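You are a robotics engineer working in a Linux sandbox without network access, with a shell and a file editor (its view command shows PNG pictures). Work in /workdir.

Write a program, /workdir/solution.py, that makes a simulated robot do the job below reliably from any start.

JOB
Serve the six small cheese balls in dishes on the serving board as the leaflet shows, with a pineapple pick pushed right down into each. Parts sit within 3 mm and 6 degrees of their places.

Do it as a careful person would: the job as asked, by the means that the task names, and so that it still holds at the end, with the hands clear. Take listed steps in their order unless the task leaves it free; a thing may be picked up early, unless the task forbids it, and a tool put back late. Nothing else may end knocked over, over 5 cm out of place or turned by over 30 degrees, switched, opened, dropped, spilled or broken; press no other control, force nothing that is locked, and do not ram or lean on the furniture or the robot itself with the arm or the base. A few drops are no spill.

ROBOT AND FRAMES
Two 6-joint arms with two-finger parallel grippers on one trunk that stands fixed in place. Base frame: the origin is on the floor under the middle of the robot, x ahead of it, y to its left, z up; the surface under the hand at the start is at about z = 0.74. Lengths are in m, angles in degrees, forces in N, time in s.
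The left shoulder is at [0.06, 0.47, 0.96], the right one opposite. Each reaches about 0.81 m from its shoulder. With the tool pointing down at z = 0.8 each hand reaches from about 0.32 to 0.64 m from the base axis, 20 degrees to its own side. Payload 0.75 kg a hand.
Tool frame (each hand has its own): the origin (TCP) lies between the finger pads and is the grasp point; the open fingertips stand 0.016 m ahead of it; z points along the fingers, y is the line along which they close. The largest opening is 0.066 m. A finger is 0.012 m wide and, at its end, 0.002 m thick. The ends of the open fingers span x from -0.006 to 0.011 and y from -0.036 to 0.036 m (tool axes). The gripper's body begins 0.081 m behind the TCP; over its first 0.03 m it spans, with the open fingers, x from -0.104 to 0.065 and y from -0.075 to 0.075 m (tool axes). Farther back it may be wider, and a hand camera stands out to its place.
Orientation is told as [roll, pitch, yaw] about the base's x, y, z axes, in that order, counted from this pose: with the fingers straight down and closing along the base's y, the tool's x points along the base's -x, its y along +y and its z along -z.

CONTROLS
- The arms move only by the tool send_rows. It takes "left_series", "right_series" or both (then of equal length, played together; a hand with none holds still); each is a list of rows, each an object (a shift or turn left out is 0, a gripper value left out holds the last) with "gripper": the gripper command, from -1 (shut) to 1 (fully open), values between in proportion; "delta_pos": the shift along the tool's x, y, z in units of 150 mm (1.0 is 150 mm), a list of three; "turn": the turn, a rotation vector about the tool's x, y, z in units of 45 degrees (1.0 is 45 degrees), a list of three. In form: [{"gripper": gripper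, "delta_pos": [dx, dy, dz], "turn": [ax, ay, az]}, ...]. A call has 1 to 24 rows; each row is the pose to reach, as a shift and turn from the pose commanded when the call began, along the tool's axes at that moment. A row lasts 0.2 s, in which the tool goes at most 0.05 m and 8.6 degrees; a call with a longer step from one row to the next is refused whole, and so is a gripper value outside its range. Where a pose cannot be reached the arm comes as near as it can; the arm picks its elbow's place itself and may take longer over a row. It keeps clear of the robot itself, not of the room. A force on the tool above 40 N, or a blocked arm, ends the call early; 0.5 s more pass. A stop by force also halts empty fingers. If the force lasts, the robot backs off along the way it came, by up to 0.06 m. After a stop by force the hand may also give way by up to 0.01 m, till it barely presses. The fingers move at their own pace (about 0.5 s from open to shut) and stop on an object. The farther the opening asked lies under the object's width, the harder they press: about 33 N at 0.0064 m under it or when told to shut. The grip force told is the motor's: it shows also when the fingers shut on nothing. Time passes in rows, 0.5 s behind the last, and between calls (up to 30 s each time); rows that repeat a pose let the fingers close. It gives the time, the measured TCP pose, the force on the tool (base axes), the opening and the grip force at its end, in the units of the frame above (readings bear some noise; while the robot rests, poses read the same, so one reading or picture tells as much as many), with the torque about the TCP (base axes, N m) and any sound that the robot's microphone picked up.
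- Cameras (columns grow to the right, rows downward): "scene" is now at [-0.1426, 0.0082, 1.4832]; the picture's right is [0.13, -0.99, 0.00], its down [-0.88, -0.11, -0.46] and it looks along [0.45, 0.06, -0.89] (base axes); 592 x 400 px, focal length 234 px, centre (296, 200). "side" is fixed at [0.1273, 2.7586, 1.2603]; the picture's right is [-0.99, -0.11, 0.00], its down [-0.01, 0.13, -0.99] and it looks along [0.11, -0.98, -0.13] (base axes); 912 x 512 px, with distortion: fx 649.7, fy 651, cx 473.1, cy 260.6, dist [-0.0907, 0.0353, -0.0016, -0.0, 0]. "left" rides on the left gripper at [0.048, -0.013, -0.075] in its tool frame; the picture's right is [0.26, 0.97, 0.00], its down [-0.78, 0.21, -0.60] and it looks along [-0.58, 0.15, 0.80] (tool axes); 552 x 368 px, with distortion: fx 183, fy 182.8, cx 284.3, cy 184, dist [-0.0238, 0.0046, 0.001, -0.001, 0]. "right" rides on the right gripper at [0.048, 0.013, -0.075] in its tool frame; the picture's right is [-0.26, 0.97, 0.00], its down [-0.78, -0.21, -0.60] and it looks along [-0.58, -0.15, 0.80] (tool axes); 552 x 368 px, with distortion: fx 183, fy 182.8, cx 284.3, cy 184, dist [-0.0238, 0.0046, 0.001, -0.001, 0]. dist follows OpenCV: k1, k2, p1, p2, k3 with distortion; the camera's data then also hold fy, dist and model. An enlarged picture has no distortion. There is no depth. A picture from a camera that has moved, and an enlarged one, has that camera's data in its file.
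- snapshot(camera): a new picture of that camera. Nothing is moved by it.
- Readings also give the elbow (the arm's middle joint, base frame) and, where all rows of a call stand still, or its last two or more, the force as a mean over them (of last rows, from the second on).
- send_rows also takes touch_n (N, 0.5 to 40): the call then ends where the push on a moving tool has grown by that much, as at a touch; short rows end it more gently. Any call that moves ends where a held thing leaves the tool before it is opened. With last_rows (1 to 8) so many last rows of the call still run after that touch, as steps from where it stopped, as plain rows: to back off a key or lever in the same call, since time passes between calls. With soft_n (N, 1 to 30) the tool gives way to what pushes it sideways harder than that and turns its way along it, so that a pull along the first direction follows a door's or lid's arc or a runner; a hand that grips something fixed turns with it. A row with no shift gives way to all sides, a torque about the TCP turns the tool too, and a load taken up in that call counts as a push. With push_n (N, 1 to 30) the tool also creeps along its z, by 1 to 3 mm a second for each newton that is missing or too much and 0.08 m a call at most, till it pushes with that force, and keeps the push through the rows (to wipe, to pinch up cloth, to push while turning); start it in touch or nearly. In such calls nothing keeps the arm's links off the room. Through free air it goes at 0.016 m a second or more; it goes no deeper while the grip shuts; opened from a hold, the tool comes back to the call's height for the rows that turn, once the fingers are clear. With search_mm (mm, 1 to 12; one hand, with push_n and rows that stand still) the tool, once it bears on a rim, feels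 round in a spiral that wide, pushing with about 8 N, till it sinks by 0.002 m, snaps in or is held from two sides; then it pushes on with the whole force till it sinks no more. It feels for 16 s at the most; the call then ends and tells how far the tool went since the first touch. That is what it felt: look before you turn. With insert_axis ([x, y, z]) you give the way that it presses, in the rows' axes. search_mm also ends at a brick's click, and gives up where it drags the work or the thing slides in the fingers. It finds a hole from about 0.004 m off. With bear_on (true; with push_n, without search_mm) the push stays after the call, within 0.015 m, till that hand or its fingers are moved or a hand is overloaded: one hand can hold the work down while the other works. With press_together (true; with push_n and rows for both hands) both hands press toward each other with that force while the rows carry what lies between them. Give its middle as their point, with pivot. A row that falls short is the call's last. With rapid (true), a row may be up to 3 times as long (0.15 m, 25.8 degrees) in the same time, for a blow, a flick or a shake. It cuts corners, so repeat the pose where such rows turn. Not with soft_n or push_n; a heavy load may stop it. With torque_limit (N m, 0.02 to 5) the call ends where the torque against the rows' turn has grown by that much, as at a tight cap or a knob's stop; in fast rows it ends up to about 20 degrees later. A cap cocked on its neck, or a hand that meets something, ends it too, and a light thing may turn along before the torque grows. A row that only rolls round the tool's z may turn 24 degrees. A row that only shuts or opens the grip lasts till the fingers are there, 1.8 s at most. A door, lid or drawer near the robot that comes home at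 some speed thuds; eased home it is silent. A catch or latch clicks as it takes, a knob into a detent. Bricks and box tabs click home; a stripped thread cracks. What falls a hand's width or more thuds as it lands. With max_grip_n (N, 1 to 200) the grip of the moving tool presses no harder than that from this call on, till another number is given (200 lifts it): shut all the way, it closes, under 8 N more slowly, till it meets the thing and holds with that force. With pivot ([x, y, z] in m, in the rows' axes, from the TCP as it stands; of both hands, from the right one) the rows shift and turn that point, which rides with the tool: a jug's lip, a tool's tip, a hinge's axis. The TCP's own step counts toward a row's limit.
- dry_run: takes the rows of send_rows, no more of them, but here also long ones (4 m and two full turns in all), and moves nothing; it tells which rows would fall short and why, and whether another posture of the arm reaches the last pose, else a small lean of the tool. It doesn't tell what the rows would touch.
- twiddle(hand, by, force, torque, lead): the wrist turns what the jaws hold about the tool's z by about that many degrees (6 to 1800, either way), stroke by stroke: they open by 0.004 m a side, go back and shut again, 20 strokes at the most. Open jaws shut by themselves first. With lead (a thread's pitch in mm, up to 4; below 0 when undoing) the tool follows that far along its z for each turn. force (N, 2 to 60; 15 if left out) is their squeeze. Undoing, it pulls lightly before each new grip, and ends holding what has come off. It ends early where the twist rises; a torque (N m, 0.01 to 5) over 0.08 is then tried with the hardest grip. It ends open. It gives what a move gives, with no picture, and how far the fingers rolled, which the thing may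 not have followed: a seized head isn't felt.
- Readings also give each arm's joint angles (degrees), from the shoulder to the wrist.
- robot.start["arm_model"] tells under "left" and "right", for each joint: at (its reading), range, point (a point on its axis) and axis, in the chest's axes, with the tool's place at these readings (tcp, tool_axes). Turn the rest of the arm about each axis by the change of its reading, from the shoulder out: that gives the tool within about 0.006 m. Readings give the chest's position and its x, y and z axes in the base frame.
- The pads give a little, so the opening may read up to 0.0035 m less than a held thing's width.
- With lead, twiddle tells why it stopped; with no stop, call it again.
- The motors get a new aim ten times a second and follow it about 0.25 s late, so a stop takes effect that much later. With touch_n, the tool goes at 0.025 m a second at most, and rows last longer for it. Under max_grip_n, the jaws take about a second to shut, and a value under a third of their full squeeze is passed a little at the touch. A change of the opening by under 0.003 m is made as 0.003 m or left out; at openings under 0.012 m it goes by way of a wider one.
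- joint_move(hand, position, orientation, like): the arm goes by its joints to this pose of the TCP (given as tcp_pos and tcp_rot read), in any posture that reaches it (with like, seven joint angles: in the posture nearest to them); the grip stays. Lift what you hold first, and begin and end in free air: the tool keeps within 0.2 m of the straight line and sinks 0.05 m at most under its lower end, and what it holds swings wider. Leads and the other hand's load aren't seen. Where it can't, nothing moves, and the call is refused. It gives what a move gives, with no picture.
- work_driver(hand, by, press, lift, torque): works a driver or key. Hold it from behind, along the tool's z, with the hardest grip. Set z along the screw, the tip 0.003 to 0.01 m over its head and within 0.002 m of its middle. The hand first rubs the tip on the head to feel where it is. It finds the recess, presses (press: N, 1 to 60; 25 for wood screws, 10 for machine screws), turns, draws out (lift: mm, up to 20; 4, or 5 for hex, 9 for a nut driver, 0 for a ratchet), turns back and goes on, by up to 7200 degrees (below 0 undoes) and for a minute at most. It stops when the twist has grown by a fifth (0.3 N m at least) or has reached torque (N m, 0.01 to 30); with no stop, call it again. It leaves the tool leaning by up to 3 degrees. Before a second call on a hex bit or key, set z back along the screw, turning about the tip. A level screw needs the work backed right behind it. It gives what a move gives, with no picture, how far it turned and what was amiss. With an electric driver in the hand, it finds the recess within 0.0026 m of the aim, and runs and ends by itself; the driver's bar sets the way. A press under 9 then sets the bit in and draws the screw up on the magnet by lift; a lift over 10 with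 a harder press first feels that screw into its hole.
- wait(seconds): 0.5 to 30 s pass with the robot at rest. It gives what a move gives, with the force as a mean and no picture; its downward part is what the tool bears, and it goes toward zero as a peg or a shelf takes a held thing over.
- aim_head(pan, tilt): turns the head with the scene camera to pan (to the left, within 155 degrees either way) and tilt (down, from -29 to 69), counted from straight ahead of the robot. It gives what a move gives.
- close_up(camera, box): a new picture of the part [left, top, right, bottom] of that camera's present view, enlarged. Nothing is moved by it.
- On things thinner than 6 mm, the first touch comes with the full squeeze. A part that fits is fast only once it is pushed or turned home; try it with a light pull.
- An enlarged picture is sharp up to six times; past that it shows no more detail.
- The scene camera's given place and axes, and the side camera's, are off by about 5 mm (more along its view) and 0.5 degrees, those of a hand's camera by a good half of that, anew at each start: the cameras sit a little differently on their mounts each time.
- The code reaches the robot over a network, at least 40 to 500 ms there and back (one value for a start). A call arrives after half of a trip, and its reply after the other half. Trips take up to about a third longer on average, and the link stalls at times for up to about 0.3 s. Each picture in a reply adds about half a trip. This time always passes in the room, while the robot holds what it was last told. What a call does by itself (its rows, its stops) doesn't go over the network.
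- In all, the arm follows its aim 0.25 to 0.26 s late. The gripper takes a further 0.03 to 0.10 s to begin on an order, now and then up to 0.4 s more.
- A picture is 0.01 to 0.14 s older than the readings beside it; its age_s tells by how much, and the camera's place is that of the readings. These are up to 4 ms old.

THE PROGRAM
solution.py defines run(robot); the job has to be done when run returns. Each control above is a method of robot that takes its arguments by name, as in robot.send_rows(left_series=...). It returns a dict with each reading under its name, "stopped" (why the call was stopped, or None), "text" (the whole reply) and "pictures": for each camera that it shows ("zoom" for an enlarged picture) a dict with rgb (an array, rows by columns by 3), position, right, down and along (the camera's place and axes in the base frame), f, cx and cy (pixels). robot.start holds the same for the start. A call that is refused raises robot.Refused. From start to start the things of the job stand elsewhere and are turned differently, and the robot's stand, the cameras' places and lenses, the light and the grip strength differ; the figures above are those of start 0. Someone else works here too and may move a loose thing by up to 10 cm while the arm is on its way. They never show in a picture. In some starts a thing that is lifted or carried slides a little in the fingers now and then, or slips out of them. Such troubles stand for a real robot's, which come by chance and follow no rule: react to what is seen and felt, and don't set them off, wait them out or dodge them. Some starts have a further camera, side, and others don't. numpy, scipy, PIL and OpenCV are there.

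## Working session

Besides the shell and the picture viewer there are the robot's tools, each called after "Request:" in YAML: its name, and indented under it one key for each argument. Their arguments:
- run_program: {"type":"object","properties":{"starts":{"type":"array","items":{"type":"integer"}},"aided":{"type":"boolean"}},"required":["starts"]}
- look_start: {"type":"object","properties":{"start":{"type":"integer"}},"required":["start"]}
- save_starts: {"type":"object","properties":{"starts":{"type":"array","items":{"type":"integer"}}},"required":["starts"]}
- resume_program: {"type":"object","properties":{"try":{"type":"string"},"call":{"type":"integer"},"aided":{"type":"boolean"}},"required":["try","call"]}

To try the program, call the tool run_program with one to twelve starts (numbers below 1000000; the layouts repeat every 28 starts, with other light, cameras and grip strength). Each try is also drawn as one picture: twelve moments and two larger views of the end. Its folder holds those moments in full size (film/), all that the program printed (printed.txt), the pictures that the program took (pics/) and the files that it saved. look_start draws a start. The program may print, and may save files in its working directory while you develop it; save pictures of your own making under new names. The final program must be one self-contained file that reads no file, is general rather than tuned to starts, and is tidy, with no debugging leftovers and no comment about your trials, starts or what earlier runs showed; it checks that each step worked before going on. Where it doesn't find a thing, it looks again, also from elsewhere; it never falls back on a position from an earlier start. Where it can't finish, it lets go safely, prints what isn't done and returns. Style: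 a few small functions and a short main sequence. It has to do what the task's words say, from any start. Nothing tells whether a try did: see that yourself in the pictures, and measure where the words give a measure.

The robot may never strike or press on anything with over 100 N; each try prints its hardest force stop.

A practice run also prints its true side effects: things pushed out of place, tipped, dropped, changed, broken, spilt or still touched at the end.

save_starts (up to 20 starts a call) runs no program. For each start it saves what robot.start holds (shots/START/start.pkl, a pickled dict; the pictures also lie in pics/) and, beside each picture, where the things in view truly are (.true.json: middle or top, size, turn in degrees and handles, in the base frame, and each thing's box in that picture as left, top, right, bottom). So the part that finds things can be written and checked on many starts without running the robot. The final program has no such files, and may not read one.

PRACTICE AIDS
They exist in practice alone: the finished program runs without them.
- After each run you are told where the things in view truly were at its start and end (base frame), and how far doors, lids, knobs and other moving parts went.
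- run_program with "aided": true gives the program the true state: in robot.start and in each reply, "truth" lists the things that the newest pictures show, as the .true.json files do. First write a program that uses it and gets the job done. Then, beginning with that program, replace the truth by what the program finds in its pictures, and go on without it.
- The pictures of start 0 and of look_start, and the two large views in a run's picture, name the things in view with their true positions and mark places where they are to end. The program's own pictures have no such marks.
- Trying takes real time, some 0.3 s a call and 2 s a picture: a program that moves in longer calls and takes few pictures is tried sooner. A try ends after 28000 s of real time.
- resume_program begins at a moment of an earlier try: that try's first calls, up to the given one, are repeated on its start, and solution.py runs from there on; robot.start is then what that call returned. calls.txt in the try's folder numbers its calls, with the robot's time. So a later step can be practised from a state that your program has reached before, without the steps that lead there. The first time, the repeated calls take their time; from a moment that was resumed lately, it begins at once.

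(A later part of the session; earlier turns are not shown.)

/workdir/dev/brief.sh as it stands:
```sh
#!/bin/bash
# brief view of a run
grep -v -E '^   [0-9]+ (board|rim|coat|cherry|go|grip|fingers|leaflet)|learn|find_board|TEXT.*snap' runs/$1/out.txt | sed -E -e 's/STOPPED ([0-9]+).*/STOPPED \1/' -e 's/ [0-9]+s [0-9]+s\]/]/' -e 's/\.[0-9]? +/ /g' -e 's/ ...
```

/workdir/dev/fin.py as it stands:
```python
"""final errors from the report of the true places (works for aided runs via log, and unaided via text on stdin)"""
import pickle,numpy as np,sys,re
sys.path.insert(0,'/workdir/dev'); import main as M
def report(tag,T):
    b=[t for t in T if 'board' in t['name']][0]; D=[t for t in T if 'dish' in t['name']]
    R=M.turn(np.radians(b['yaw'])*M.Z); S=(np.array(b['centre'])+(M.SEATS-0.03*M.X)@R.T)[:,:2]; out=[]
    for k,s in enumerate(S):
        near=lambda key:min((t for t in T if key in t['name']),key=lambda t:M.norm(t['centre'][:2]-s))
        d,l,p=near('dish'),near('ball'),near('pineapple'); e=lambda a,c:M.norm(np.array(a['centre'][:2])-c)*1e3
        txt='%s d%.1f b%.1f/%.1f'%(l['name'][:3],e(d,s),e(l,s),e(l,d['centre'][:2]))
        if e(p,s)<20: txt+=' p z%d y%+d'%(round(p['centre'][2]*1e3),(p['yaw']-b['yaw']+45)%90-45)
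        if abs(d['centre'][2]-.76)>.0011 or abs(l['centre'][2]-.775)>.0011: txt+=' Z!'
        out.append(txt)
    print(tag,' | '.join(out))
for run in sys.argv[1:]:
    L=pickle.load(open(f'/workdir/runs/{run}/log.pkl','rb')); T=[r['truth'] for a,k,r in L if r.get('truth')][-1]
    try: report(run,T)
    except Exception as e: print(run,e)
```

Request:
run_program:
  starts: [1,6,10,15,21,27,19,7,22,25,8,0]
  aided: true

```text
start 1: the program ran to its end; ended at 1321 s after 485 calls; force stops 0; side effects: bites pecan0 on the floor; picture: runs/021_start1/film.png
truly, at the start (base frame, m): serving board middle [0.43, 0.02, 0.749], turned -90.0 degrees; tasting dish middle [0.293, 0.33, 0.749], turned 49.0 degrees; pecan cheese ball middle [0.328, -0.196, 0.762], turned -99.0 degrees; tasting dish middle [0.281, 0.08, 0.749], turned -31.0 degrees; chive cheese ball middle [0.399, -0.207, 0.762], turned -99.0 degrees; tasting dish middle [0.44, 0.309, 0.749], turned -9.0 degrees; paprika cheese ball middle [0.317, -0.263, 0.762], turned -99.0 degrees; tasting dish middle [0.415, 0.226, 0.749], turned -15.0 degrees; paprika cheese ball middle [0.307, -0.33, 0.762], turned -99.0 degrees; tasting dish middle [0.565, 0.276, 0.749], turned -79.0 degrees; pecan cheese ball middle [0.378, -0.341, 0.762], turned -99.0 degrees; tasting dish middle [0.577, 0.118, 0.749], turned -41.0 degrees; chive cheese ball middle [0.388, -0.274, 0.762], turned -99.0 degrees; pineapple pick middle [0.557, -0.166, 0.775], turned -82.0 degrees; pineapple pick middle [0.564, -0.211, 0.775], turned -82.0 degrees; pineapple pick middle [0.57, -0.255, 0.775], turned -82.0 degrees
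truly, at the end (base frame, m): serving board middle [0.43, 0.02, 0.749], turned -90.0 degrees; tasting dish middle [0.293, 0.33, 0.749], turned 49.0 degrees; pecan cheese ball middle [-0.437, -0.588, 0.017], turned 135.0 degrees; tasting dish middle [0.468, 0.05, 0.76], turned 20.0 degrees; chive cheese ball middle [0.399, -0.207, 0.762], turned -99.0 degrees; tasting dish middle [0.44, 0.309, 0.749], turned -9.0 degrees; paprika cheese ball middle [0.317, -0.263, 0.762], turned -99.0 degrees; tasting dish middle [0.392, 0.129, 0.76], turned -5.0 degrees; paprika cheese ball middle [0.307, -0.33, 0.762], turned -99.0 degrees; tasting dish middle [0.565, 0.276, 0.749], turned -79.0 degrees; pecan cheese ball middle [0.392, 0.128, 0.775], turned -5.0 degrees; tasting dish middle [0.577, 0.118, 0.749], turned -41.0 degrees; chive cheese ball middle [0.388, -0.274, 0.762], turned -99.0 degrees; pineapple pick middle [0.557, -0.166, 0.775], turned -82.0 degrees; pineapple pick middle [0.564, -0.211, 0.775], turned -82.0 degrees; pineapple pick middle [0.57, -0.255, 0.775], turned -82.0 degrees

start 6: the program ran to its end; ended at 867 s after 389 calls; force stops 0; side effects: none; picture: runs/021_start6/film.png
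truly, at the start (base frame, m): serving board middle [0.419, 0.028, 0.749], turned 152.0 degrees; tasting dish middle [0.297, 0.417, 0.749], turned -88.0 degrees; pecan cheese ball middle [0.335, -0.169, 0.762], turned -87.0 degrees; tasting dish middle [0.305, 0.322, 0.749], turned 162.0 degrees; chive cheese ball middle [0.406, -0.165, 0.762], turned -87.0 degrees; tasting dish middle [0.45, 0.406, 0.749], turned 33.0 degrees; paprika cheese ball middle [0.339, -0.237, 0.762], turned -87.0 degrees; tasting dish middle [0.386, 0.235, 0.749], turned 84.0 degrees; paprika cheese ball middle [0.343, -0.304, 0.762], turned -87.0 degrees; tasting dish middle [0.579, 0.362, 0.749], turned 45.0 degrees; pecan cheese ball middle [0.414, -0.3, 0.762], turned -87.0 degrees; tasting dish middle [0.496, 0.255, 0.749], turned 40.0 degrees; chive cheese ball middle [0.41, -0.232, 0.762], turned -87.0 degrees; pineapple pick middle [0.513, -0.195, 0.775], turned -72.0 degrees; pineapple pick middle [0.527, -0.237, 0.775], turned -72.0 degrees; pineapple pick middle [0.541, -0.28, 0.775], turned -72.0 degrees
truly, at the end (base frame, m): serving board middle [0.419, 0.028, 0.749], turned 152.0 degrees; tasting dish middle [0.297, 0.417, 0.749], turned -88.0 degrees; pecan cheese ball middle [0.426, -0.02, 0.775], turned -123.0 degrees; tasting dish middle [0.305, 0.322, 0.749], turned 162.0 degrees; chive cheese ball middle [0.406, -0.165, 0.762], turned -87.0 degrees; tasting dish middle [0.45, 0.406, 0.749], turned 33.0 degrees; paprika cheese ball middle [0.339, -0.237, 0.762], turned -87.0 degrees; tasting dish middle [0.427, -0.021, 0.76], turned 102.0 degrees; paprika cheese ball middle [0.343, -0.304, 0.762], turned -87.0 degrees; tasting dish middle [0.579, 0.362, 0.749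], turned 45.0 degrees; pecan cheese ball middle [0.532, 0.011, 0.775], turned -22.0 degrees; tasting dish middle [0.533, 0.011, 0.76], turned 52.0 degrees; chive cheese ball middle [0.41, -0.232, 0.762], turned -87.0 degrees; pineapple pick middle [0.532, 0.011, 0.805], turned -28.0 degrees; pineapple pick middle [0.527, -0.238, 0.775], turned -72.0 degrees; pineapple pick middle [0.541, -0.28, 0.775], turned -72.0 degrees

start 10: the program ran to its end; ended at 1115 s after 410 calls; force stops 0; side effects: pecan mill leaflet was pushed out of place; picture: runs/021_start10/film.png
truly, at the start (base frame, m): serving board middle [0.426, 0.021, 0.749], turned 17.0 degrees; tasting dish middle [0.275, 0.377, 0.749], turned -90.0 degrees; pecan cheese ball middle [0.281, -0.196, 0.762], turned -75.0 degrees; tasting dish middle [0.284, 0.265, 0.749], turned -79.0 degrees; chive cheese ball middle [0.35, -0.178, 0.762], turned -75.0 degrees; tasting dish middle [0.402, 0.378, 0.749], turned -116.0 degrees; paprika cheese ball middle [0.299, -0.262, 0.762], turned -75.0 degrees; tasting dish middle [0.444, 0.227, 0.749], turned -48.0 degrees; paprika cheese ball middle [0.317, -0.328, 0.762], turned -75.0 degrees; tasting dish middle [0.574, 0.443, 0.749], turned -140.0 degrees; pecan cheese ball middle [0.386, -0.309, 0.762], turned -75.0 degrees; tasting dish middle [0.565, 0.22, 0.749], turned -60.0 degrees; chive cheese ball middle [0.368, -0.243, 0.762], turned -75.0 degrees; pineapple pick middle [0.5, -0.17, 0.775], turned -81.0 degrees; pineapple pick middle [0.507, -0.215, 0.775], turned -81.0 degrees; pineapple pick middle [0.514, -0.259, 0.775], turned -81.0 degrees
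truly, at the end (base frame, m): serving board middle [0.426, 0.021, 0.749], turned 17.0 degrees; tasting dish middle [0.275, 0.377, 0.749], turned -90.0 degrees; pecan cheese ball middle [0.127, -0.168, 0.063], turned 140.0 degrees; tasting dish middle [0.334, -0.045, 0.76], turned -42.0 degrees; chive cheese ball middle [0.35, -0.178, 0.762], turned -75.0 degrees; tasting dish middle [0.402, 0.378, 0.749], turned -116.0 degrees; paprika cheese ball middle [0.299, -0.262, 0.762], turned -75.0 degrees; tasting dish middle [0.388, 0.048, 0.76], turned -101.0 degrees; paprika cheese ball middle [0.317, -0.328, 0.762], turned -75.0 degrees; tasting dish middle [0.574, 0.443, 0.749], turned -140.0 degrees; pecan cheese ball middle [0.386, 0.047, 0.775], turned -99.0 degrees; tasting dish middle [0.565, 0.22, 0.749], turned -60.0 degrees; chive cheese ball middle [0.368, -0.243, 0.762], turned -75.0 degrees; pineapple pick middle [0.5, -0.17, 0.775], turned -81.0 degrees; pineapple pick middle [0.507, -0.215, 0.775], turned -81.0 degrees; pineapple pick middle [0.514, -0.259, 0.775], turned -81.0 degrees

start 15: the program ran to its end; ended at 818 s after 381 calls; force stops 0; side effects: none; picture: runs/021_start15/film.png
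truly, at the start (base frame, m): serving board middle [0.411, 0.035, 0.749], turned -9.0 degrees; tasting dish middle [0.352, 0.4, 0.749], turned -87.0 degrees; pecan cheese ball middle [0.283, -0.242, 0.762], turned -86.0 degrees; tasting dish middle [0.299, 0.288, 0.749], turned -12.0 degrees; chive cheese ball middle [0.355, -0.237, 0.762], turned -86.0 degrees; tasting dish middle [0.469, 0.391, 0.749], turned -52.0 degrees; paprika cheese ball middle [0.288, -0.31, 0.762], turned -86.0 degrees; tasting dish middle [0.433, 0.259, 0.749], turned 149.0 degrees; paprika cheese ball middle [0.294, -0.378, 0.762], turned -86.0 degrees; tasting dish middle [0.592, 0.338, 0.749], turned 133.0 degrees; pecan cheese ball middle [0.365, -0.373, 0.762], turned -86.0 degrees; tasting dish middle [0.644, 0.212, 0.749], turned 87.0 degrees; chive cheese ball middle [0.36, -0.305, 0.762], turned -86.0 degrees; pineapple pick middle [0.518, -0.139, 0.775], turned -90.0 degrees; pineapple pick middle [0.518, -0.229, 0.775], turned -90.0 degrees; pineapple pick middle [0.519, -0.274, 0.775], turned -90.0 degrees
truly, at the end (base frame, m): serving board middle [0.411, 0.036, 0.749], turned -9.0 degrees; tasting dish middle [0.352, 0.4, 0.749], turned -87.0 degrees; pecan cheese ball middle [0.299, 0.013, 0.775], turned -55.0 degrees; tasting dish middle [0.388, 0.077, 0.76], turned 32.0 degrees; chive cheese ball middle [0.355, -0.237, 0.762], turned -86.0 degrees; tasting dish middle [0.469, 0.391, 0.749], turned -52.0 degrees; paprika cheese ball middle [0.288, -0.31, 0.762], turned -86.0 degrees; tasting dish middle [0.298, 0.015, 0.76], turned 59.0 degrees; paprika cheese ball middle [0.293, -0.378, 0.762], turned -86.0 degrees; tasting dish middle [0.592, 0.338, 0.749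], turned 133.0 degrees; pecan cheese ball middle [0.387, 0.076, 0.775], turned 39.0 degrees; tasting dish middle [0.644, 0.212, 0.749], turned 87.0 degrees; chive cheese ball middle [0.36, -0.305, 0.762], turned -86.0 degrees; pineapple pick middle [0.522, -0.138, 0.775], turned -135.0 degrees; pineapple pick middle [0.367, -0.379, 0.755], turned -1.0 degrees; pineapple pick middle [0.52, -0.229, 0.775], turned -90.0 degrees

start 21: the program ran to its end; ended at 1170 s after 591 calls; force stops 0; side effects: none; picture: runs/021_start21/film.png
truly, at the start (base frame, m): serving board middle [0.441, 0.008, 0.749], turned -15.0 degrees; tasting dish middle [0.276, 0.348, 0.749], turned -96.0 degrees; pecan cheese ball middle [0.327, -0.195, 0.762], turned -85.0 degrees; tasting dish middle [0.292, 0.209, 0.749], turned -149.0 degrees; chive cheese ball middle [0.399, -0.189, 0.762], turned -85.0 degrees; tasting dish middle [0.381, 0.432, 0.749], turned 24.0 degrees; paprika cheese ball middle [0.333, -0.263, 0.762], turned -85.0 degrees; tasting dish middle [0.435, 0.23, 0.749], turned -110.0 degrees; paprika cheese ball middle [0.338, -0.33, 0.762], turned -85.0 degrees; tasting dish middle [0.623, 0.354, 0.749], turned 56.0 degrees; pecan cheese ball middle [0.41, -0.325, 0.762], turned -85.0 degrees; tasting dish middle [0.564, 0.215, 0.749], turned -80.0 degrees; chive cheese ball middle [0.405, -0.257, 0.762], turned -85.0 degrees; pineapple pick middle [0.561, -0.154, 0.775], turned -96.0 degrees; pineapple pick middle [0.557, -0.199, 0.775], turned -96.0 degrees; pineapple pick middle [0.552, -0.244, 0.775], turned -96.0 degrees
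truly, at the end (base frame, m): serving board middle [0.44, 0.008, 0.749], turned -16.0 degrees; tasting dish middle [0.276, 0.348, 0.749], turned -96.0 degrees; pecan cheese ball middle [0.423, 0.052, 0.775], turned 8.0 degrees; tasting dish middle [0.328, 0.001, 0.76], turned -117.0 degrees; chive cheese ball middle [0.399, -0.189, 0.762], turned -85.0 degrees; tasting dish middle [0.381, 0.432, 0.749], turned 24.0 degrees; paprika cheese ball middle [0.333, -0.263, 0.762], turned -85.0 degrees; tasting dish middle [0.423, 0.053, 0.76], turned -84.0 degrees; paprika cheese ball middle [0.338, -0.33, 0.762], turned -85.0 degrees; tasting dish middle [0.623, 0.354, 0.749], turned 56.0 degrees; pecan cheese ball middle [0.328, 0.0, 0.775], turned -65.0 degrees; tasting dish middle [0.564, 0.215, 0.749], turned -80.0 degrees; chive cheese ball middle [0.405, -0.257, 0.762], turned -85.0 degrees; pineapple pick middle [0.423, 0.052, 0.805], turned -15.0 degrees; pineapple pick middle [0.556, -0.199, 0.775], turned -96.0 degrees; pineapple pick middle [0.552, -0.244, 0.775], turned -96.0 degrees

start 27: the program ran to its end; ended at 1170 s after 609 calls; force stops 0; side effects: none; picture: runs/021_start27/film.png
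truly, at the start (base frame, m): serving board middle [0.422, 0.023, 0.749], turned 2.0 degrees; tasting dish middle [0.295, 0.343, 0.749], turned 162.0 degrees; pecan cheese ball middle [0.289, -0.149, 0.762], turned -81.0 degrees; tasting dish middle [0.342, 0.187, 0.749], turned 87.0 degrees; chive cheese ball middle [0.36, -0.138, 0.762], turned -81.0 degrees; tasting dish middle [0.462, 0.355, 0.749], turned -112.0 degrees; paprika cheese ball middle [0.299, -0.216, 0.762], turned -81.0 degrees; tasting dish middle [0.466, 0.192, 0.749], turned 98.0 degrees; paprika cheese ball middle [0.309, -0.283, 0.762], turned -81.0 degrees; tasting dish middle [0.561, 0.391, 0.749], turned -114.0 degrees; pecan cheese ball middle [0.38, -0.273, 0.762], turned -81.0 degrees; tasting dish middle [0.546, 0.275, 0.749], turned -174.0 degrees; chive cheese ball middle [0.37, -0.205, 0.762], turned -81.0 degrees; pineapple pick middle [0.492, -0.12, 0.775], turned -98.0 degrees; pineapple pick middle [0.486, -0.164, 0.775], turned -98.0 degrees; pineapple pick middle [0.48, -0.209, 0.775], turned -98.0 degrees
truly, at the end (base frame, m): serving board middle [0.422, 0.023, 0.749], turned 2.0 degrees; tasting dish middle [0.295, 0.343, 0.749], turned 162.0 degrees; pecan cheese ball middle [0.393, 0.062, 0.775], turned -120.0 degrees; tasting dish middle [0.392, 0.06, 0.76], turned 107.0 degrees; chive cheese ball middle [0.36, -0.138, 0.762], turned -81.0 degrees; tasting dish middle [0.462, 0.355, 0.749], turned -112.0 degrees; paprika cheese ball middle [0.283, -0.218, 0.762], turned -79.0 degrees; tasting dish middle [0.316, -0.019, 0.76], turned 68.0 degrees; paprika cheese ball middle [0.309, -0.283, 0.762], turned -81.0 degrees; tasting dish middle [0.561, 0.391, 0.749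], turned -114.0 degrees; pecan cheese ball middle [0.317, -0.019, 0.775], turned 10.0 degrees; tasting dish middle [0.546, 0.275, 0.749], turned -174.0 degrees; chive cheese ball middle [0.373, -0.211, 0.762], turned -76.0 degrees; pineapple pick middle [0.499, -0.114, 0.775], turned -97.0 degrees; pineapple pick middle [0.494, -0.159, 0.775], turned -97.0 degrees; pineapple pick middle [0.489, -0.203, 0.775], turned -97.0 degrees

start 19: the program ran to its end; ended at 1552 s after 760 calls; force stops 0; side effects: none; picture: runs/021_start19/film.png
truly, at the start (base frame, m): serving board middle [0.356, 0.037, 0.749], turned 6.0 degrees; tasting dish middle [0.264, 0.316, 0.749], turned 173.0 degrees; pecan cheese ball middle [0.324, -0.269, 0.762], turned -100.0 degrees; tasting dish middle [0.224, 0.186, 0.749], turned 110.0 degrees; chive cheese ball middle [0.395, -0.282, 0.762], turned -100.0 degrees; tasting dish middle [0.351, 0.349, 0.749], turned -52.0 degrees; paprika cheese ball middle [0.312, -0.336, 0.762], turned -100.0 degrees; tasting dish middle [0.412, 0.192, 0.749], turned 169.0 degrees; paprika cheese ball middle [0.3, -0.403, 0.762], turned -100.0 degrees; tasting dish middle [0.492, 0.399, 0.749], turned -76.0 degrees; pecan cheese ball middle [0.371, -0.416, 0.762], turned -100.0 degrees; tasting dish middle [0.499, 0.219, 0.749], turned -1.0 degrees; chive cheese ball middle [0.383, -0.349, 0.762], turned -100.0 degrees; pineapple pick middle [0.491, -0.177, 0.775], turned -80.0 degrees; pineapple pick middle [0.498, -0.221, 0.775], turned -80.0 degrees; pineapple pick middle [0.506, -0.266, 0.775], turned -80.0 degrees
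truly, at the end (base frame, m): serving board middle [0.357, 0.041, 0.749], turned 6.0 degrees; tasting dish middle [0.331, 0.001, 0.76], turned -164.0 degrees; pecan cheese ball middle [0.257, -0.008, 0.775], turned -47.0 degrees; tasting dish middle [0.408, 0.007, 0.76], turned -93.0 degrees; chive cheese ball middle [0.4, 0.085, 0.775], turned -125.0 degrees; tasting dish middle [0.4, 0.084, 0.76], turned -136.0 degrees; paprika cheese ball middle [0.247, 0.068, 0.775], turned -34.0 degrees; tasting dish middle [0.246, 0.068, 0.76], turned 33.0 degrees; paprika cheese ball middle [0.409, 0.007, 0.775], turned -134.0 degrees; tasting dish middle [0.255, -0.007, 0.76], turned 131.0 degrees; pecan cheese ball middle [0.323, 0.074, 0.775], turned -101.0 degrees; tasting dish middle [0.323, 0.075, 0.76], turned -42.0 degrees; chive cheese ball middle [0.332, 0.0, 0.775], turned -126.0 degrees; pineapple pick middle [0.4, 0.085, 0.805], turned 7.0 degrees; pineapple pick middle [0.257, -0.008, 0.805], turned 96.0 degrees; pineapple pick middle [0.247, 0.068, 0.805], turned -84.0 degrees

start 7: the program ran to its end; ended at 1946 s after 957 calls; force stops 0; side effects: none; picture: runs/021_start7/film.png
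truly, at the start (base frame, m): serving board middle [0.38, -0.03, 0.749], turned -90.0 degrees; tasting dish middle [0.271, 0.287, 0.749], turned 164.0 degrees; pecan cheese ball middle [0.282, -0.273, 0.762], turned -113.0 degrees; tasting dish middle [0.225, 0.182, 0.749], turned -64.0 degrees; chive cheese ball middle [0.348, -0.302, 0.762], turned -113.0 degrees; tasting dish middle [0.447, 0.257, 0.749], turned 54.0 degrees; paprika cheese ball middle [0.255, -0.336, 0.762], turned -113.0 degrees; tasting dish middle [0.316, 0.181, 0.749], turned -139.0 degrees; paprika cheese ball middle [0.228, -0.398, 0.762], turned -113.0 degrees; tasting dish middle [0.446, 0.362, 0.749], turned 150.0 degrees; pecan cheese ball middle [0.294, -0.427, 0.762], turned -113.0 degrees; tasting dish middle [0.527, 0.136, 0.749], turned -133.0 degrees; chive cheese ball middle [0.321, -0.364, 0.762], turned -113.0 degrees; pineapple pick middle [0.5, -0.234, 0.775], turned -104.0 degrees; pineapple pick middle [0.489, -0.278, 0.775], turned -104.0 degrees; pineapple pick middle [0.479, -0.322, 0.775], turned -104.0 degrees
truly, at the end (base frame, m): serving board middle [0.379, -0.03, 0.749], turned -90.0 degrees; tasting dish middle [0.419, 0.076, 0.76], turned -156.0 degrees; pecan cheese ball middle [0.342, 0.076, 0.775], turned -136.0 degrees; tasting dish middle [0.34, -0.001, 0.76], turned 40.0 degrees; chive cheese ball middle [0.417, -0.08, 0.775], turned -146.0 degrees; tasting dish middle [0.343, 0.077, 0.76], turned 74.0 degrees; paprika cheese ball middle [0.419, 0.075, 0.775], turned -41.0 degrees; tasting dish middle [0.417, -0.002, 0.76], turned 173.0 degrees; paprika cheese ball middle [0.342, -0.08, 0.775], turned -63.0 degrees; tasting dish middle [0.341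, -0.079, 0.76], turned 152.0 degrees; pecan cheese ball middle [0.417, -0.003, 0.775], turned -144.0 degrees; tasting dish middle [0.416, -0.08, 0.76], turned 172.0 degrees; chive cheese ball middle [0.341, 0.0, 0.775], turned -149.0 degrees; pineapple pick middle [0.417, -0.003, 0.805], turned -1.0 degrees; pineapple pick middle [0.417, -0.08, 0.805], turned 0.0 degrees; pineapple pick middle [0.419, 0.075, 0.805], turned 0.0 degrees

start 22: the program ran to its end; ended at 1764 s after 861 calls; force stops 0; side effects: none; picture: runs/021_start22/film.png
truly, at the start (base frame, m): serving board middle [0.393, 0.074, 0.749], turned -169.0 degrees; tasting dish middle [0.246, 0.447, 0.749], turned 62.0 degrees; pecan cheese ball middle [0.251, -0.173, 0.762], turned -71.0 degrees; tasting dish middle [0.267, 0.253, 0.749], turned -105.0 degrees; chive cheese ball middle [0.319, -0.15, 0.762], turned -71.0 degrees; tasting dish middle [0.312, 0.354, 0.749], turned -118.0 degrees; paprika cheese ball middle [0.273, -0.237, 0.762], turned -71.0 degrees; tasting dish middle [0.348, 0.233, 0.749], turned -98.0 degrees; paprika cheese ball middle [0.295, -0.302, 0.762], turned -71.0 degrees; tasting dish middle [0.432, 0.505, 0.749], turned 43.0 degrees; pecan cheese ball middle [0.363, -0.279, 0.762], turned -71.0 degrees; tasting dish middle [0.413, 0.356, 0.749], turned 113.0 degrees; chive cheese ball middle [0.341, -0.214, 0.762], turned -71.0 degrees; pineapple pick middle [0.458, -0.165, 0.775], turned -83.0 degrees; pineapple pick middle [0.464, -0.21, 0.775], turned -83.0 degrees; pineapple pick middle [0.469, -0.254, 0.775], turned -83.0 degrees
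truly, at the end (base frame, m): serving board middle [0.393, 0.073, 0.749], turned -169.0 degrees; tasting dish middle [0.428, 0.04, 0.76], turned 62.0 degrees; pecan cheese ball middle [0.428, 0.043, 0.775], turned 19.0 degrees; tasting dish middle [0.491, 0.132, 0.76], turned -64.0 degrees; chive cheese ball middle [0.416, 0.118, 0.775], turned -80.0 degrees; tasting dish middle [0.505, 0.057, 0.76], turned -81.0 degrees; paprika cheese ball middle [0.338, 0.103, 0.775], turned -104.0 degrees; tasting dish middle [0.353, 0.028, 0.76], turned -167.0 degrees; paprika cheese ball middle [0.505, 0.058, 0.775], turned -121.0 degrees; tasting dish middle [0.337, 0.101, 0.76], turned 3.0 degrees; pecan cheese ball middle [0.492, 0.133, 0.775], turned 16.0 degrees; tasting dish middle [0.416, 0.118, 0.76], turned 42.0 degrees; chive cheese ball middle [0.352, 0.027, 0.775], turned 1.0 degrees; pineapple pick middle [0.505, 0.058, 0.805], turned 10.0 degrees; pineapple pick middle [0.492, 0.133, 0.805], turned 11.0 degrees; pineapple pick middle [0.416, 0.118, 0.805], turned 10.0 degrees

start 25: the program ran to its end; ended at 1393 s after 703 calls; force stops 0; side effects: none; picture: runs/021_start25/film.png
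truly, at the start (base frame, m): serving board middle [0.349, 0.011, 0.749], turned -97.0 degrees; tasting dish middle [0.277, 0.378, 0.749], turned -58.0 degrees; pecan cheese ball middle [0.326, -0.256, 0.762], turned -105.0 degrees; tasting dish middle [0.217, 0.235, 0.749], turned 141.0 degrees; chive cheese ball middle [0.395, -0.275, 0.762], turned -105.0 degrees; tasting dish middle [0.395, 0.399, 0.749], turned -48.0 degrees; paprika cheese ball middle [0.308, -0.322, 0.762], turned -105.0 degrees; tasting dish middle [0.316, 0.237, 0.749], turned 99.0 degrees; paprika cheese ball middle [0.29, -0.388, 0.762], turned -105.0 degrees; tasting dish middle [0.502, 0.333, 0.749], turned 23.0 degrees; pecan cheese ball middle [0.36, -0.406, 0.762], turned -105.0 degrees; tasting dish middle [0.49, 0.236, 0.749], turned -106.0 degrees; chive cheese ball middle [0.378, -0.341, 0.762], turned -105.0 degrees; pineapple pick middle [0.607, -0.158, 0.775], turned -113.0 degrees; pineapple pick middle [0.589, -0.199, 0.775], turned -113.0 degrees; pineapple pick middle [0.572, -0.241, 0.775], turned -113.0 degrees
truly, at the end (base frame, m): serving board middle [0.349, 0.011, 0.749], turned -97.0 degrees; tasting dish middle [0.307, -0.031, 0.76], turned -35.0 degrees; pecan cheese ball middle [0.323, 0.122, 0.775], turned -35.0 degrees; tasting dish middle [0.381, -0.043, 0.76], turned -40.0 degrees; chive cheese ball middle [0.314, 0.045, 0.775], turned -111.0 degrees; tasting dish middle [0.389, 0.036, 0.76], turned -36.0 degrees; paprika cheese ball middle [0.4, 0.113, 0.775], turned -132.0 degrees; tasting dish middle [0.315, 0.047, 0.76], turned 13.0 degrees; paprika cheese ball middle [0.305, -0.032, 0.775], turned -121.0 degrees; tasting dish middle [0.4,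 0.113, 0.76], turned -50.0 degrees; pecan cheese ball middle [0.388, 0.035, 0.775], turned -12.0 degrees; tasting dish middle [0.325, 0.123, 0.76], turned 168.0 degrees; chive cheese ball middle [0.38, -0.042, 0.775], turned -23.0 degrees; pineapple pick middle [0.314, 0.045, 0.805], turned -96.0 degrees; pineapple pick middle [0.305, -0.032, 0.805], turned -98.0 degrees; pineapple pick middle [0.38, -0.042, 0.805], turned -8.0 degrees

start 8: the program ran to its end; ended at 1570 s after 777 calls; force stops 0; side effects: none; picture: runs/021_start8/film.png
truly, at the start (base frame, m): serving board middle [0.502, 0.052, 0.749], turned -34.0 degrees; tasting dish middle [0.421, 0.411, 0.749], turned 61.0 degrees; pecan cheese ball middle [0.453, -0.199, 0.762], turned -116.0 degrees; tasting dish middle [0.41, 0.289, 0.749], turned 132.0 degrees; chive cheese ball middle [0.517, -0.231, 0.762], turned -116.0 degrees; tasting dish middle [0.529, 0.419, 0.749], turned -157.0 degrees; paprika cheese ball middle [0.422, -0.26, 0.762], turned -116.0 degrees; tasting dish middle [0.515, 0.304, 0.749], turned -92.0 degrees; paprika cheese ball middle [0.392, -0.321, 0.762], turned -116.0 degrees; tasting dish middle [0.746, 0.291, 0.749], turned -159.0 degrees; pecan cheese ball middle [0.457, -0.353, 0.762], turned -116.0 degrees; tasting dish middle [0.628, 0.322, 0.749], turned 58.0 degrees; chive cheese ball middle [0.487, -0.292, 0.762], turned -116.0 degrees; pineapple pick middle [0.651, -0.156, 0.775], turned -101.0 degrees; pineapple pick middle [0.643, -0.2, 0.775], turned -101.0 degrees; pineapple pick middle [0.634, -0.245, 0.775], turned -101.0 degrees
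truly, at the end (base frame, m): serving board middle [0.502, 0.052, 0.749], turned -34.0 degrees; tasting dish middle [0.498, 0.101, 0.76], turned 67.0 degrees; pecan cheese ball middle [0.498, 0.102, 0.775], turned -50.0 degrees; tasting dish middle [0.391, 0.082, 0.76], turned 151.0 degrees; chive cheese ball middle [0.562, 0.059, 0.775], turned -113.0 degrees; tasting dish middle [0.455, 0.037, 0.76], turned 140.0 degrees; paprika cheese ball middle [0.433, 0.146, 0.775], turned -89.0 degrees; tasting dish middle [0.563, 0.058, 0.76], turned -86.0 degrees; paprika cheese ball middle [0.52, -0.007, 0.775], turned -51.0 degrees; tasting dish middle [0.433, 0.146, 0.76], turned 128.0 degrees; pecan cheese ball middle [0.39, 0.08, 0.775], turned -39.0 degrees; tasting dish middle [0.52, -0.007, 0.76], turned 51.0 degrees; chive cheese ball middle [0.453, 0.038, 0.775], turned -61.0 degrees; pineapple pick middle [0.39, 0.08, 0.805], turned -34.0 degrees; pineapple pick middle [0.453, 0.038, 0.805], turned -34.0 degrees; pineapple pick middle [0.52, -0.007, 0.805], turned -34.0 degrees

start 0: the program ran to its end; ended at 1296 s after 648 calls; force stops 0; side effects: none; picture: runs/021_start0/film.png
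truly, at the start (base frame, m): serving board middle [0.341, 0.031, 0.749], turned -96.0 degrees; tasting dish middle [0.263, 0.339, 0.749], turned -157.0 degrees; pecan cheese ball middle [0.304, -0.242, 0.762], turned -88.0 degrees; tasting dish middle [0.313, 0.243, 0.749], turned -76.0 degrees; chive cheese ball middle [0.376, -0.239, 0.762], turned -88.0 degrees; tasting dish middle [0.444, 0.366, 0.749], turned 106.0 degrees; paprika cheese ball middle [0.306, -0.31, 0.762], turned -88.0 degrees; tasting dish middle [0.408, 0.241, 0.749], turned -96.0 degrees; paprika cheese ball middle [0.309, -0.378, 0.762], turned -88.0 degrees; tasting dish middle [0.659, 0.32, 0.749], turned 166.0 degrees; pecan cheese ball middle [0.381, -0.375, 0.762], turned -88.0 degrees; tasting dish middle [0.547, 0.132, 0.749], turned -150.0 degrees; chive cheese ball middle [0.378, -0.307, 0.762], turned -88.0 degrees; pineapple pick middle [0.496, -0.225, 0.775], turned -100.0 degrees; pineapple pick middle [0.488, -0.27, 0.775], turned -100.0 degrees; pineapple pick middle [0.48, -0.314, 0.775], turned -100.0 degrees
truly, at the end (base frame, m): serving board middle [0.341, 0.032, 0.749], turned -96.0 degrees; tasting dish middle [0.374, -0.019, 0.76], turned -121.0 degrees; pecan cheese ball middle [0.38, 0.058, 0.775], turned -123.0 degrees; tasting dish middle [0.38, 0.059, 0.76], turned -142.0 degrees; chive cheese ball middle [0.306, 0.064, 0.775], turned -12.0 degrees; tasting dish middle [0.298, -0.011, 0.76], turned 0.0 degrees; paprika cheese ball middle [0.388, 0.135, 0.775], turned -93.0 degrees; tasting dish middle [0.305, 0.065, 0.76], turned -102.0 degrees; paprika cheese ball middle [0.298, -0.013, 0.775], turned -93.0 degrees; tasting dish middle [0.389, 0.136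, 0.76], turned 120.0 degrees; pecan cheese ball middle [0.314, 0.144, 0.775], turned -83.0 degrees; tasting dish middle [0.313, 0.142, 0.76], turned -135.0 degrees; chive cheese ball middle [0.374, -0.02, 0.775], turned -102.0 degrees; pineapple pick middle [0.38, 0.058, 0.805], turned -6.0 degrees; pineapple pick middle [0.374, -0.02, 0.805], turned -5.0 degrees; pineapple pick middle [0.314, 0.144, 0.805], turned -6.0 degrees
```

```bash
cd /workdir; for s in 19 7 22 25 8 0; do echo "=== $s"; dev/brief.sh 021_start$s | grep '^\*' | cut -c1-220; done; python3 dev/fin.py 021_start{19,7,22,25,8,0}
```

```text
=== 19
* layout 19
* [49] survey dish(406,205,758,99) dish(493,232,758,99) dish(259,328,758,99) dish(346,362,758,99) dish(487,412,758,99) dish(219,197,758,59)
* [199] survey papri(294,-386,761,97) papri(306,-320,761,97) pecan(319,-254,761,94) chive(389,-266,761,89) chive(376,-332,761,88) pecan(364,-399,761,78)
* [400] survey pick(485,-162,768,75) pick(492,-206,768,71) pick(514,-338,768,71) pick(507,-294,768,70) pick(521,-382,768,67) pick(499,-250,768,67)
* Trouble: the pick misses the hole
* [488] survey pick(485,-162,768,77) pick(506,-293,768,75) pick(521,-381,768,69) pick(514,-337,768,68) pick(243,71,768,45)
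* All six are served.
* END calls 760 sim 1551 real 1497
=== 7
* layout 7
* [49] survey dish(309,175,758,99) dish(437,250,758,99) dish(435,354,758,99) dish(262,279,758,99) dish(518,130,758,99) dish(217,174,758,62)
* Trouble: the fingers missed the dish
* [67] survey dish(437,250,758,99) dish(309,175,758,99) dish(435,354,758,99) dish(262,279,758,99) dish(520,201,758,99) dish(217,174,758,62)
*    STOPPED 77
* Trouble: stopped in row 17 (left hand): the held thing left the tool; the commanded pose is now the measured one
* [86] survey dish(309,175,758,99) dish(437,250,758,99) dish(435,354,758,99) dish(262,279,758,99) dish(456,146,758,99) dish(217,174,758,61)
* Trouble: the hand does not get there
* [103] survey dish(309,175,758,99) dish(437,250,758,99) dish(435,354,758,99) dish(262,279,758,99) dish(456,146,758,99) dish(217,174,758,62)
* Trouble: the hand does not get there
* [120] survey dish(437,250,758,99) dish(309,175,758,99) dish(262,279,758,99) dish(456,146,758,99) dish(435,354,758,99) dish(217,174,758,61)
*    STOPPED 147
* Trouble: stopped in row 10 (left hand): the held thing left the tool; the commanded pose is now the measured one
* [156] survey dish(309,175,758,99) dish(445,72,769,99) dish(435,354,758,99) dish(262,279,758,99) dish(217,174,758,62)
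* [305] survey papri(251,-340,761,97) pecan(278,-277,761,93) papri(225,-403,761,87) chive(343,-305,761,87) chive(317,-368,761,86) pecan(291,-431,761,80)
* [581] survey pick(456,-413,768,75) pick(466,-369,768,72) pick(496,-237,768,71) pick(445,-456,768,71) pick(476,-325,768,70) pick(486,-281,768,69)
* All six are served.
* END calls 957 sim 1945 real 1786
=== 22
* layout 22
* [52] survey dish(355,234,758,99) dish(251,450,758,99) dish(273,254,758,99) dish(421,358,758,99) dish(318,356,758,99) dish(440,510,758,98)
* [188] survey papri(279,-241,761,97) papri(301,-306,761,97) pecan(257,-176,761,94) chive(326,-153,761,93) chive(348,-218,761,93) pecan(370,-282,761,89)
* Trouble: the fingers missed the pecan ball
* [204] survey papri(279,-241,761,97) papri(301,-306,761,97) pecan(344,-265,761,94) pecan(257,-176,761,94) chive(326,-152,761,93) chive(348,-218,761,92)
* Trouble: a part does not show on its seat
* [291] survey papri(279,-241,761,97) papri(301,-306,761,97) chive(326,-152,761,93) chive(350,-214,761,91) pecan(442,42,773,70)
* [480] survey pick(491,-349,768,74) pick(485,-304,768,73) pick(468,-168,768,73) pick(473,-213,768,72) pick(497,-394,768,71) pick(480,-258,768,71)
* [823] survey pick(343,99,798,77) pick(438,42,798,77)
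* All six are served.
* END calls 861 sim 1763 real 1649
=== 25
* layout 25
* [49] survey dish(312,235,758,99) dish(495,330,758,98) dish(484,234,758,98) dish(389,395,758,98) dish(273,374,758,98) dish(214,232,758,52)
* [190] survey papri(307,-319,761,98) papri(290,-384,761,98) pecan(324,-253,761,94) chive(376,-337,761,90) chive(393,-272,761,90) pecan(359,-402,761,81)
* [398] survey pick(534,-319,768,77) pick(517,-361,768,74) pick(551,-279,768,71) pick(569,-237,768,69) pick(586,-196,768,68) pick(604,-155,768,64)
* All six are served.
* END calls 703 sim 1392 real 1351
=== 8
* layout 8
* [52] survey dish(407,283,758,99) dish(511,299,758,99) dish(524,412,758,99) dish(417,404,758,99) dish(740,287,758,99) dish(623,317,758,99)
* [178] survey papri(392,-320,761,97) papri(421,-260,761,97) pecan(451,-200,761,93) chive(515,-231,761,85) chive(486,-292,761,84) pecan(456,-353,761,82)
* [445] survey pick(617,-332,768,74) pick(608,-376,768,70) pick(641,-200,768,68) pick(650,-157,768,67) pick(625,-289,768,67) pick(633,-245,768,63)
* All six are served.
* END calls 777 sim 1569 real 1413
=== 0
* layout 0
* [49] survey dish(409,244,758,99) dish(313,246,758,99) dish(264,342,758,99) dish(446,370,758,99) dish(661,325,758,98) dish(549,136,758,98)
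* [178] survey papri(306,-306,761,98) papri(309,-373,761,97) pecan(304,-238,761,95) chive(376,-235,761,86) chive(378,-303,761,85) pecan(381,-371,761,75)
* [359] survey pick(466,-399,768,77) pick(498,-222,768,76) pick(490,-266,768,74) pick(457,-443,768,73) pick(481,-311,768,71) pick(473,-355,768,71)
* All six are served.
* END calls 648 sim 1295 real 1193
021_start19 pec d1.8 b3.4/2.2 p z805 y+0 | pap d0.6 b1.5/1.0 p z805 y+0 | chi d0.9 b0.9/1.4 | pec d0.7 b1.7/1.0 | pap d1.4 b1.3/1.0 | chi d0.8 b1.4/1.0 p z805 y+1
021_start7 pec d2.2 b2.2/1.4 | pap d2.8 b3.6/1.0 p z805 y+0 | chi d1.4 b0.0/1.4 | pec d2.0 b3.0/1.0 p z805 y-1 | pap d1.0 b2.2/1.4 | chi d2.2 b2.0/1.0 p z805 y+0
021_start22 pec d1.3 b2.1/1.4 p z805 y+0 | pap d1.4 b2.1/1.0 p z805 y-1 | chi d2.1 b2.1/0.0 p z805 y-1 | pec d2.2 b2.3/3.0 | pap d1.6 b2.0/2.2 | chi d1.5 b1.2/1.4
021_start25 pec d0.6 b1.7/2.2 | pap d0.6 b0.6/0.0 | chi d1.6 b1.0/2.2 p z805 y+1 | pec d1.4 b2.6/1.4 | pap d1.9 b0.4/2.2 p z805 y-1 | chi d1.7 b1.1/1.4 p z805 y-1
021_start8 pec d1.1 b1.5/2.2 p z805 y+0 | pap d2.2 b2.2/0.0 | chi d0.9 b3.0/2.2 p z805 y+0 | pec d0.8 b1.8/1.0 | pap d0.9 b0.9/0.0 p z805 y+0 | chi d1.3 b2.6/1.4
021_start0 pec d2.0 b0.8/2.2 p z805 y+0 | pap d1.2 b2.1/1.4 | chi d1.6 b1.8/1.4 | pec d2.2 b1.9/1.0 p z805 y+0 | pap d0.8 b1.2/2.0 | chi d0.7 b0.4/1.0 p z805 y+1
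```

```bash
cd /workdir; for s in 1 10 15; do echo "=== $s"; dev/brief.sh 021_start$s | cut -c1-200; done
```

```text
=== 1
* layout 1
* [52] survey dish(278,76,758,99) dish(413,221,758,99) dish(574,112,758,99) dish(291,325,758,99) dish(438,303,758,99) dish(563,270,758,99)
[52] left dish [413 221 758 ] lean 15 seat 0 goal 0 [71] m 0.03
[71] left dish [278 76 758 ] lean 20 seat 3 goal 3
*    STOPPED 80
* Trouble: stopped in row 10 (left hand): the held thing left the tool; the commanded pose is now the measured one
* [89] survey dish(372,64,769,99) dish(574,112,758,99) dish(438,303,758,99) dish(291,325,758,99) dish(563,270,758,99)
[89] left dish [372 65 769 ] lean 20 seat 3 goal 3 [112] m 0.07
* [119] survey papri(302,-332,761,98) papri(313,-265,761,98) pecan(324,-198,761,95) chive(395,-210,761,89) chive(384,-277,761,89) pecan(373,-344,761,76)
[119] right pecan ball [ 324 -198 761 ] lean 30 seat 0 goal 0
*    131 DROPPED at [356 -34 825.4]
* Trouble: dropped on purpose
*    TEXT 132 heard: thud
* [140] survey papri(302,-332,761,98) papri(313,-265,761,98) chive(394,-210,761,89) chive(384,-277,761,89) pecan(373,-344,761,76)
[140] right pecan ball [ 373 -344 761 ] lean 30 seat 0 goal 0 [168] m 0.89
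[168] left pecan ball [389 123 774 ] lean 20 seat 0 goal 0 [192] m 0.35
* Trouble: no pecan ball is found
* [249] survey papri(302,-332,761,98) papri(313,-265,761,98) chive(394,-210,761,89) chive(384,-277,761,89) pecan(594,-358,761,59)
[249] right pecan ball [ 594 -358 761 ] lean 25 seat 3 goal 3
*    254 ball_axes tilt 80 az 11
* Trouble: the pecan ball is not where it was seen
* [280] survey papri(302,-332,761,98) papri(313,-265,761,98) chive(394,-210,761,89) chive(384,-277,761,89) pecan(594,-358,761,35)
[280] right pecan ball [ 594 -358 761 ] lean 25 seat 3 goal 3
*    285 ball_axes tilt 80 az -0
* Trouble: the pecan ball is not where it was seen
* [316] survey papri(302,-332,761,98) papri(313,-265,761,98) chive(394,-210,761,89) chive(384,-277,761,89) pecan(551,-193,761,58)
[316] right pecan ball [ 551 -194 761 ] lean 35 seat 3 goal 3
*    323 ball_axes tilt 37 az 92
* Trouble: the pecan ball is not where it was seen
* [334] survey papri(302,-332,761,98) papri(313,-265,761,98) chive(394,-210,761,89) chive(384,-277,761,89) pecan(376,651,761,68)
[334] left pecan ball [376 651 761 ] lean 20 seat 3 goal 3
* Trouble: the pecan ball is not where it was seen
* [370] survey papri(302,-332,761,98) papri(313,-265,761,98) chive(394,-210,761,89) chive(384,-277,761,89) pecan(551,-193,761,37)
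[370] right pecan ball [ 551 -194 761 ] lean 30 seat 3 goal 3
*    377 ball_axes tilt 37 az 92
* Trouble: the pecan ball is not where it was seen
* Trouble: no pecan ball is found
* [441] survey papri(302,-332,761,98) papri(313,-265,761,98) chive(394,-210,761,89) chive(384,-277,761,89) pecan(551,-194,761,62)
[441] right pecan ball [ 551 -194 761 ] lean 25 seat 3 goal 3
*    448 ball_axes tilt 80 az 12
* Trouble: the pecan ball is not where it was seen
* [474] survey papri(302,-332,761,98) papri(313,-265,761,98) chive(394,-210,761,89) chive(384,-277,761,89) pecan(594,-358,761,59)
[474] right pecan ball [ 594 -358 761 ] lean 35 seat 3 goal 3
* Trouble: the pecan ball is not where it was seen
* Not done: pecan ball on 1 seats, and what follows.
* END calls 485 sim 1320 real 1065
=== 10
* layout 10
* [52] survey dish(430,236,758,99) dish(271,276,758,99) dish(389,389,758,99) dish(263,388,758,99) dish(562,453,758,99) dish(550,228,758,99)
[52] left dish [430 236 758 ] lean 20 seat 3 goal 3 [71] m 0.36
[71] left dish [271 276 758 ] lean 20 seat 0 goal 0 [92] m 0.03
* [99] survey papri(282,-253,761,97) papri(298,-318,761,95) pecan(264,-187,761,93) chive(333,-169,761,92) chive(350,-234,761,89) pecan(368,-299,761,84)
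[99] right pecan ball [ 368 -299 761 ] lean 20 seat 3 goal 3 [128] m 0.68
[128] right pecan ball [ 264 -188 761 ] lean 15 seat 0 goal 0
*    141 DROPPED at [ 278 -150 824.9]
* Trouble: dropped on purpose
*    TEXT 142 heard: thud, thud
* [172] survey papri(282,-253,761,97) papri(298,-318,761,95) chive(333,-169,761,91) chive(350,-234,761,89) pecan(663,653,761,59)
[172] left pecan ball [664 653 761 ] lean 20 seat 0 goal 0
*    178 ball_axes tilt 80 az 9
* Trouble: the pecan ball is not where it was seen
* [209] survey papri(282,-253,761,97) papri(298,-318,761,95) chive(333,-169,761,92) chive(350,-234,761,89) pecan(691,656,761,66)
[209] left pecan ball [691 656 761 ] lean 25 seat 0 goal 0
*    214 ball_axes tilt 80 az 11
* Trouble: the pecan ball is not where it was seen
* [234] survey papri(282,-253,761,97) papri(298,-318,761,95) chive(333,-169,761,92) chive(350,-234,761,89) pecan(704,646,761,58)
[234] left pecan ball [704 646 761 ] lean 30 seat 0 goal 0
*    239 ball_axes tilt 80 az 163
* Trouble: the pecan ball is not where it was seen
* Trouble: no pecan ball is found
* Trouble: no pecan ball is found
* Trouble: no pecan ball is found
* Trouble: no pecan ball is found
* Trouble: no pecan ball is found
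* Not done: pecan ball on 1 seats, and what follows.
* END calls 410 sim 1115 real 1054
=== 15
* layout 15
* [52] survey dish(312,289,758,99) dish(448,260,758,99) dish(367,403,758,99) dish(608,338,758,99) dish(485,393,758,99) dish(660,211,758,98)
[52] left dish [448 260 758 ] lean 20 seat 0 goal 0 [75] m 0.10
[75] left dish [313 289 758 ] lean 20 seat 3 goal 3 [95] m 0.32
* [102] survey papri(296,-310,761,97) papri(300,-377,761,97) pecan(291,-242,761,93) chive(363,-237,761,88) chive(368,-305,761,88) pecan(372,-373,761,88)
[102] right pecan ball [ 372 -373 761 ] lean 20 seat 0 goal 0
*    115 DROPPED at [ 340 -177 824.5]
* Trouble: dropped on purpose
* [124] survey papri(296,-310,761,97) papri(300,-377,761,97) pecan(291,-242,761,93) chive(368,-305,761,88) chive(363,-237,761,88) pecan(475,-138,761,69)
[124] right pecan ball [ 475 -138 761 ] lean 20 seat 0 goal 0
*    129 ball_axes tilt 80 az 26
* [129] NO MOVE
* Trouble: no hand can bring the pecan ball to its seat
* [138] survey papri(296,-310,761,97) papri(300,-377,761,97) pecan(291,-242,761,93) chive(363,-237,761,88) chive(368,-305,761,88) pecan(475,-138,761,44)
[138] right pecan ball [ 475 -138 761 ] lean 15 seat 0 goal 0
*    143 ball_axes tilt 80 az 35
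* [143] NO MOVE
* Trouble: no hand can bring the pecan ball to its seat
* [152] survey papri(296,-310,761,97) papri(300,-377,761,97) pecan(291,-242,761,93) chive(368,-305,761,88) chive(363,-237,761,88)
[152] right pecan ball [ 291 -242 761 ] lean 25 seat 0 goal 0 [175] m 0.53
* Trouble: no pecan ball is found
* [215] survey papri(296,-310,761,97) papri(300,-377,761,97) chive(368,-305,761,89) chive(363,-237,761,88) pecan(475,-138,761,69)
[215] right pecan ball [ 475 -138 761 ] lean 20 seat 3 goal 3
*    220 ball_axes tilt 80 az 47
* [220] NO MOVE
* Trouble: no hand can bring the pecan ball to its seat
* [229] survey papri(296,-310,761,97) papri(300,-377,761,97) chive(368,-305,761,89) chive(363,-237,761,88) pecan(475,-138,761,44)
[229] right pecan ball [ 475 -138 761 ] lean 20 seat 3 goal 3
*    234 ball_axes tilt 58 az 91
[234] right pecan ball FALLEN57 [ 477 -139 758.6] lean 50 seat 3 goal 3[238] right pecan ball [ 475 -138 752.2] lean 25 seat 3 goal 3
*    242 ball_axes tilt 60 az 88
[242] right pecan ball FALLEN59 [ 477 -139 758.4] lean 45 seat 3 goal 3
*    246 ball_axes tilt 60 az 80
 [264] m 0.56
* [271] survey pick(531,-185,768,75) pick(528,-366,768,71) pick(529,-321,768,71) pick(531,-230,768,71) pick(530,-276,768,70) pick(533,-139,768,63)
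[271] right pick [ 531 -185 768 ] lean 25 seat 3 goal 3
*    TEXT 285 heard: thud
*    285 DROPPED at [465 -55 872.8]
* Trouble: dropped on purpose
* [293] survey pick_(446,-174,748,73) pick(529,-321,768,72) pick(528,-366,768,72) pick(530,-276,768,71) pick(531,-230,768,71) pick(533,-139,768,62)
* [293] NO MOVE
*    298 lying q0.79 [ 444 -172 747 ] tilt 90 az -92
* [320] survey pick(529,-321,768,73) pick(528,-366,768,72) pick(530,-276,768,71) pick(531,-230,768,71) pick_(378,-376,749,69) pick(533,-139,768,63)
[320] right pick [ 529 -321 768 ] lean 25 seat 3 goal 3 [350] m 0.59
[350] right pick [ 528 -366 768 ] lean 20 seat 0 goal 0 [377] m 0.65
* All six are served.
* END calls 381 sim 818 real 755
```

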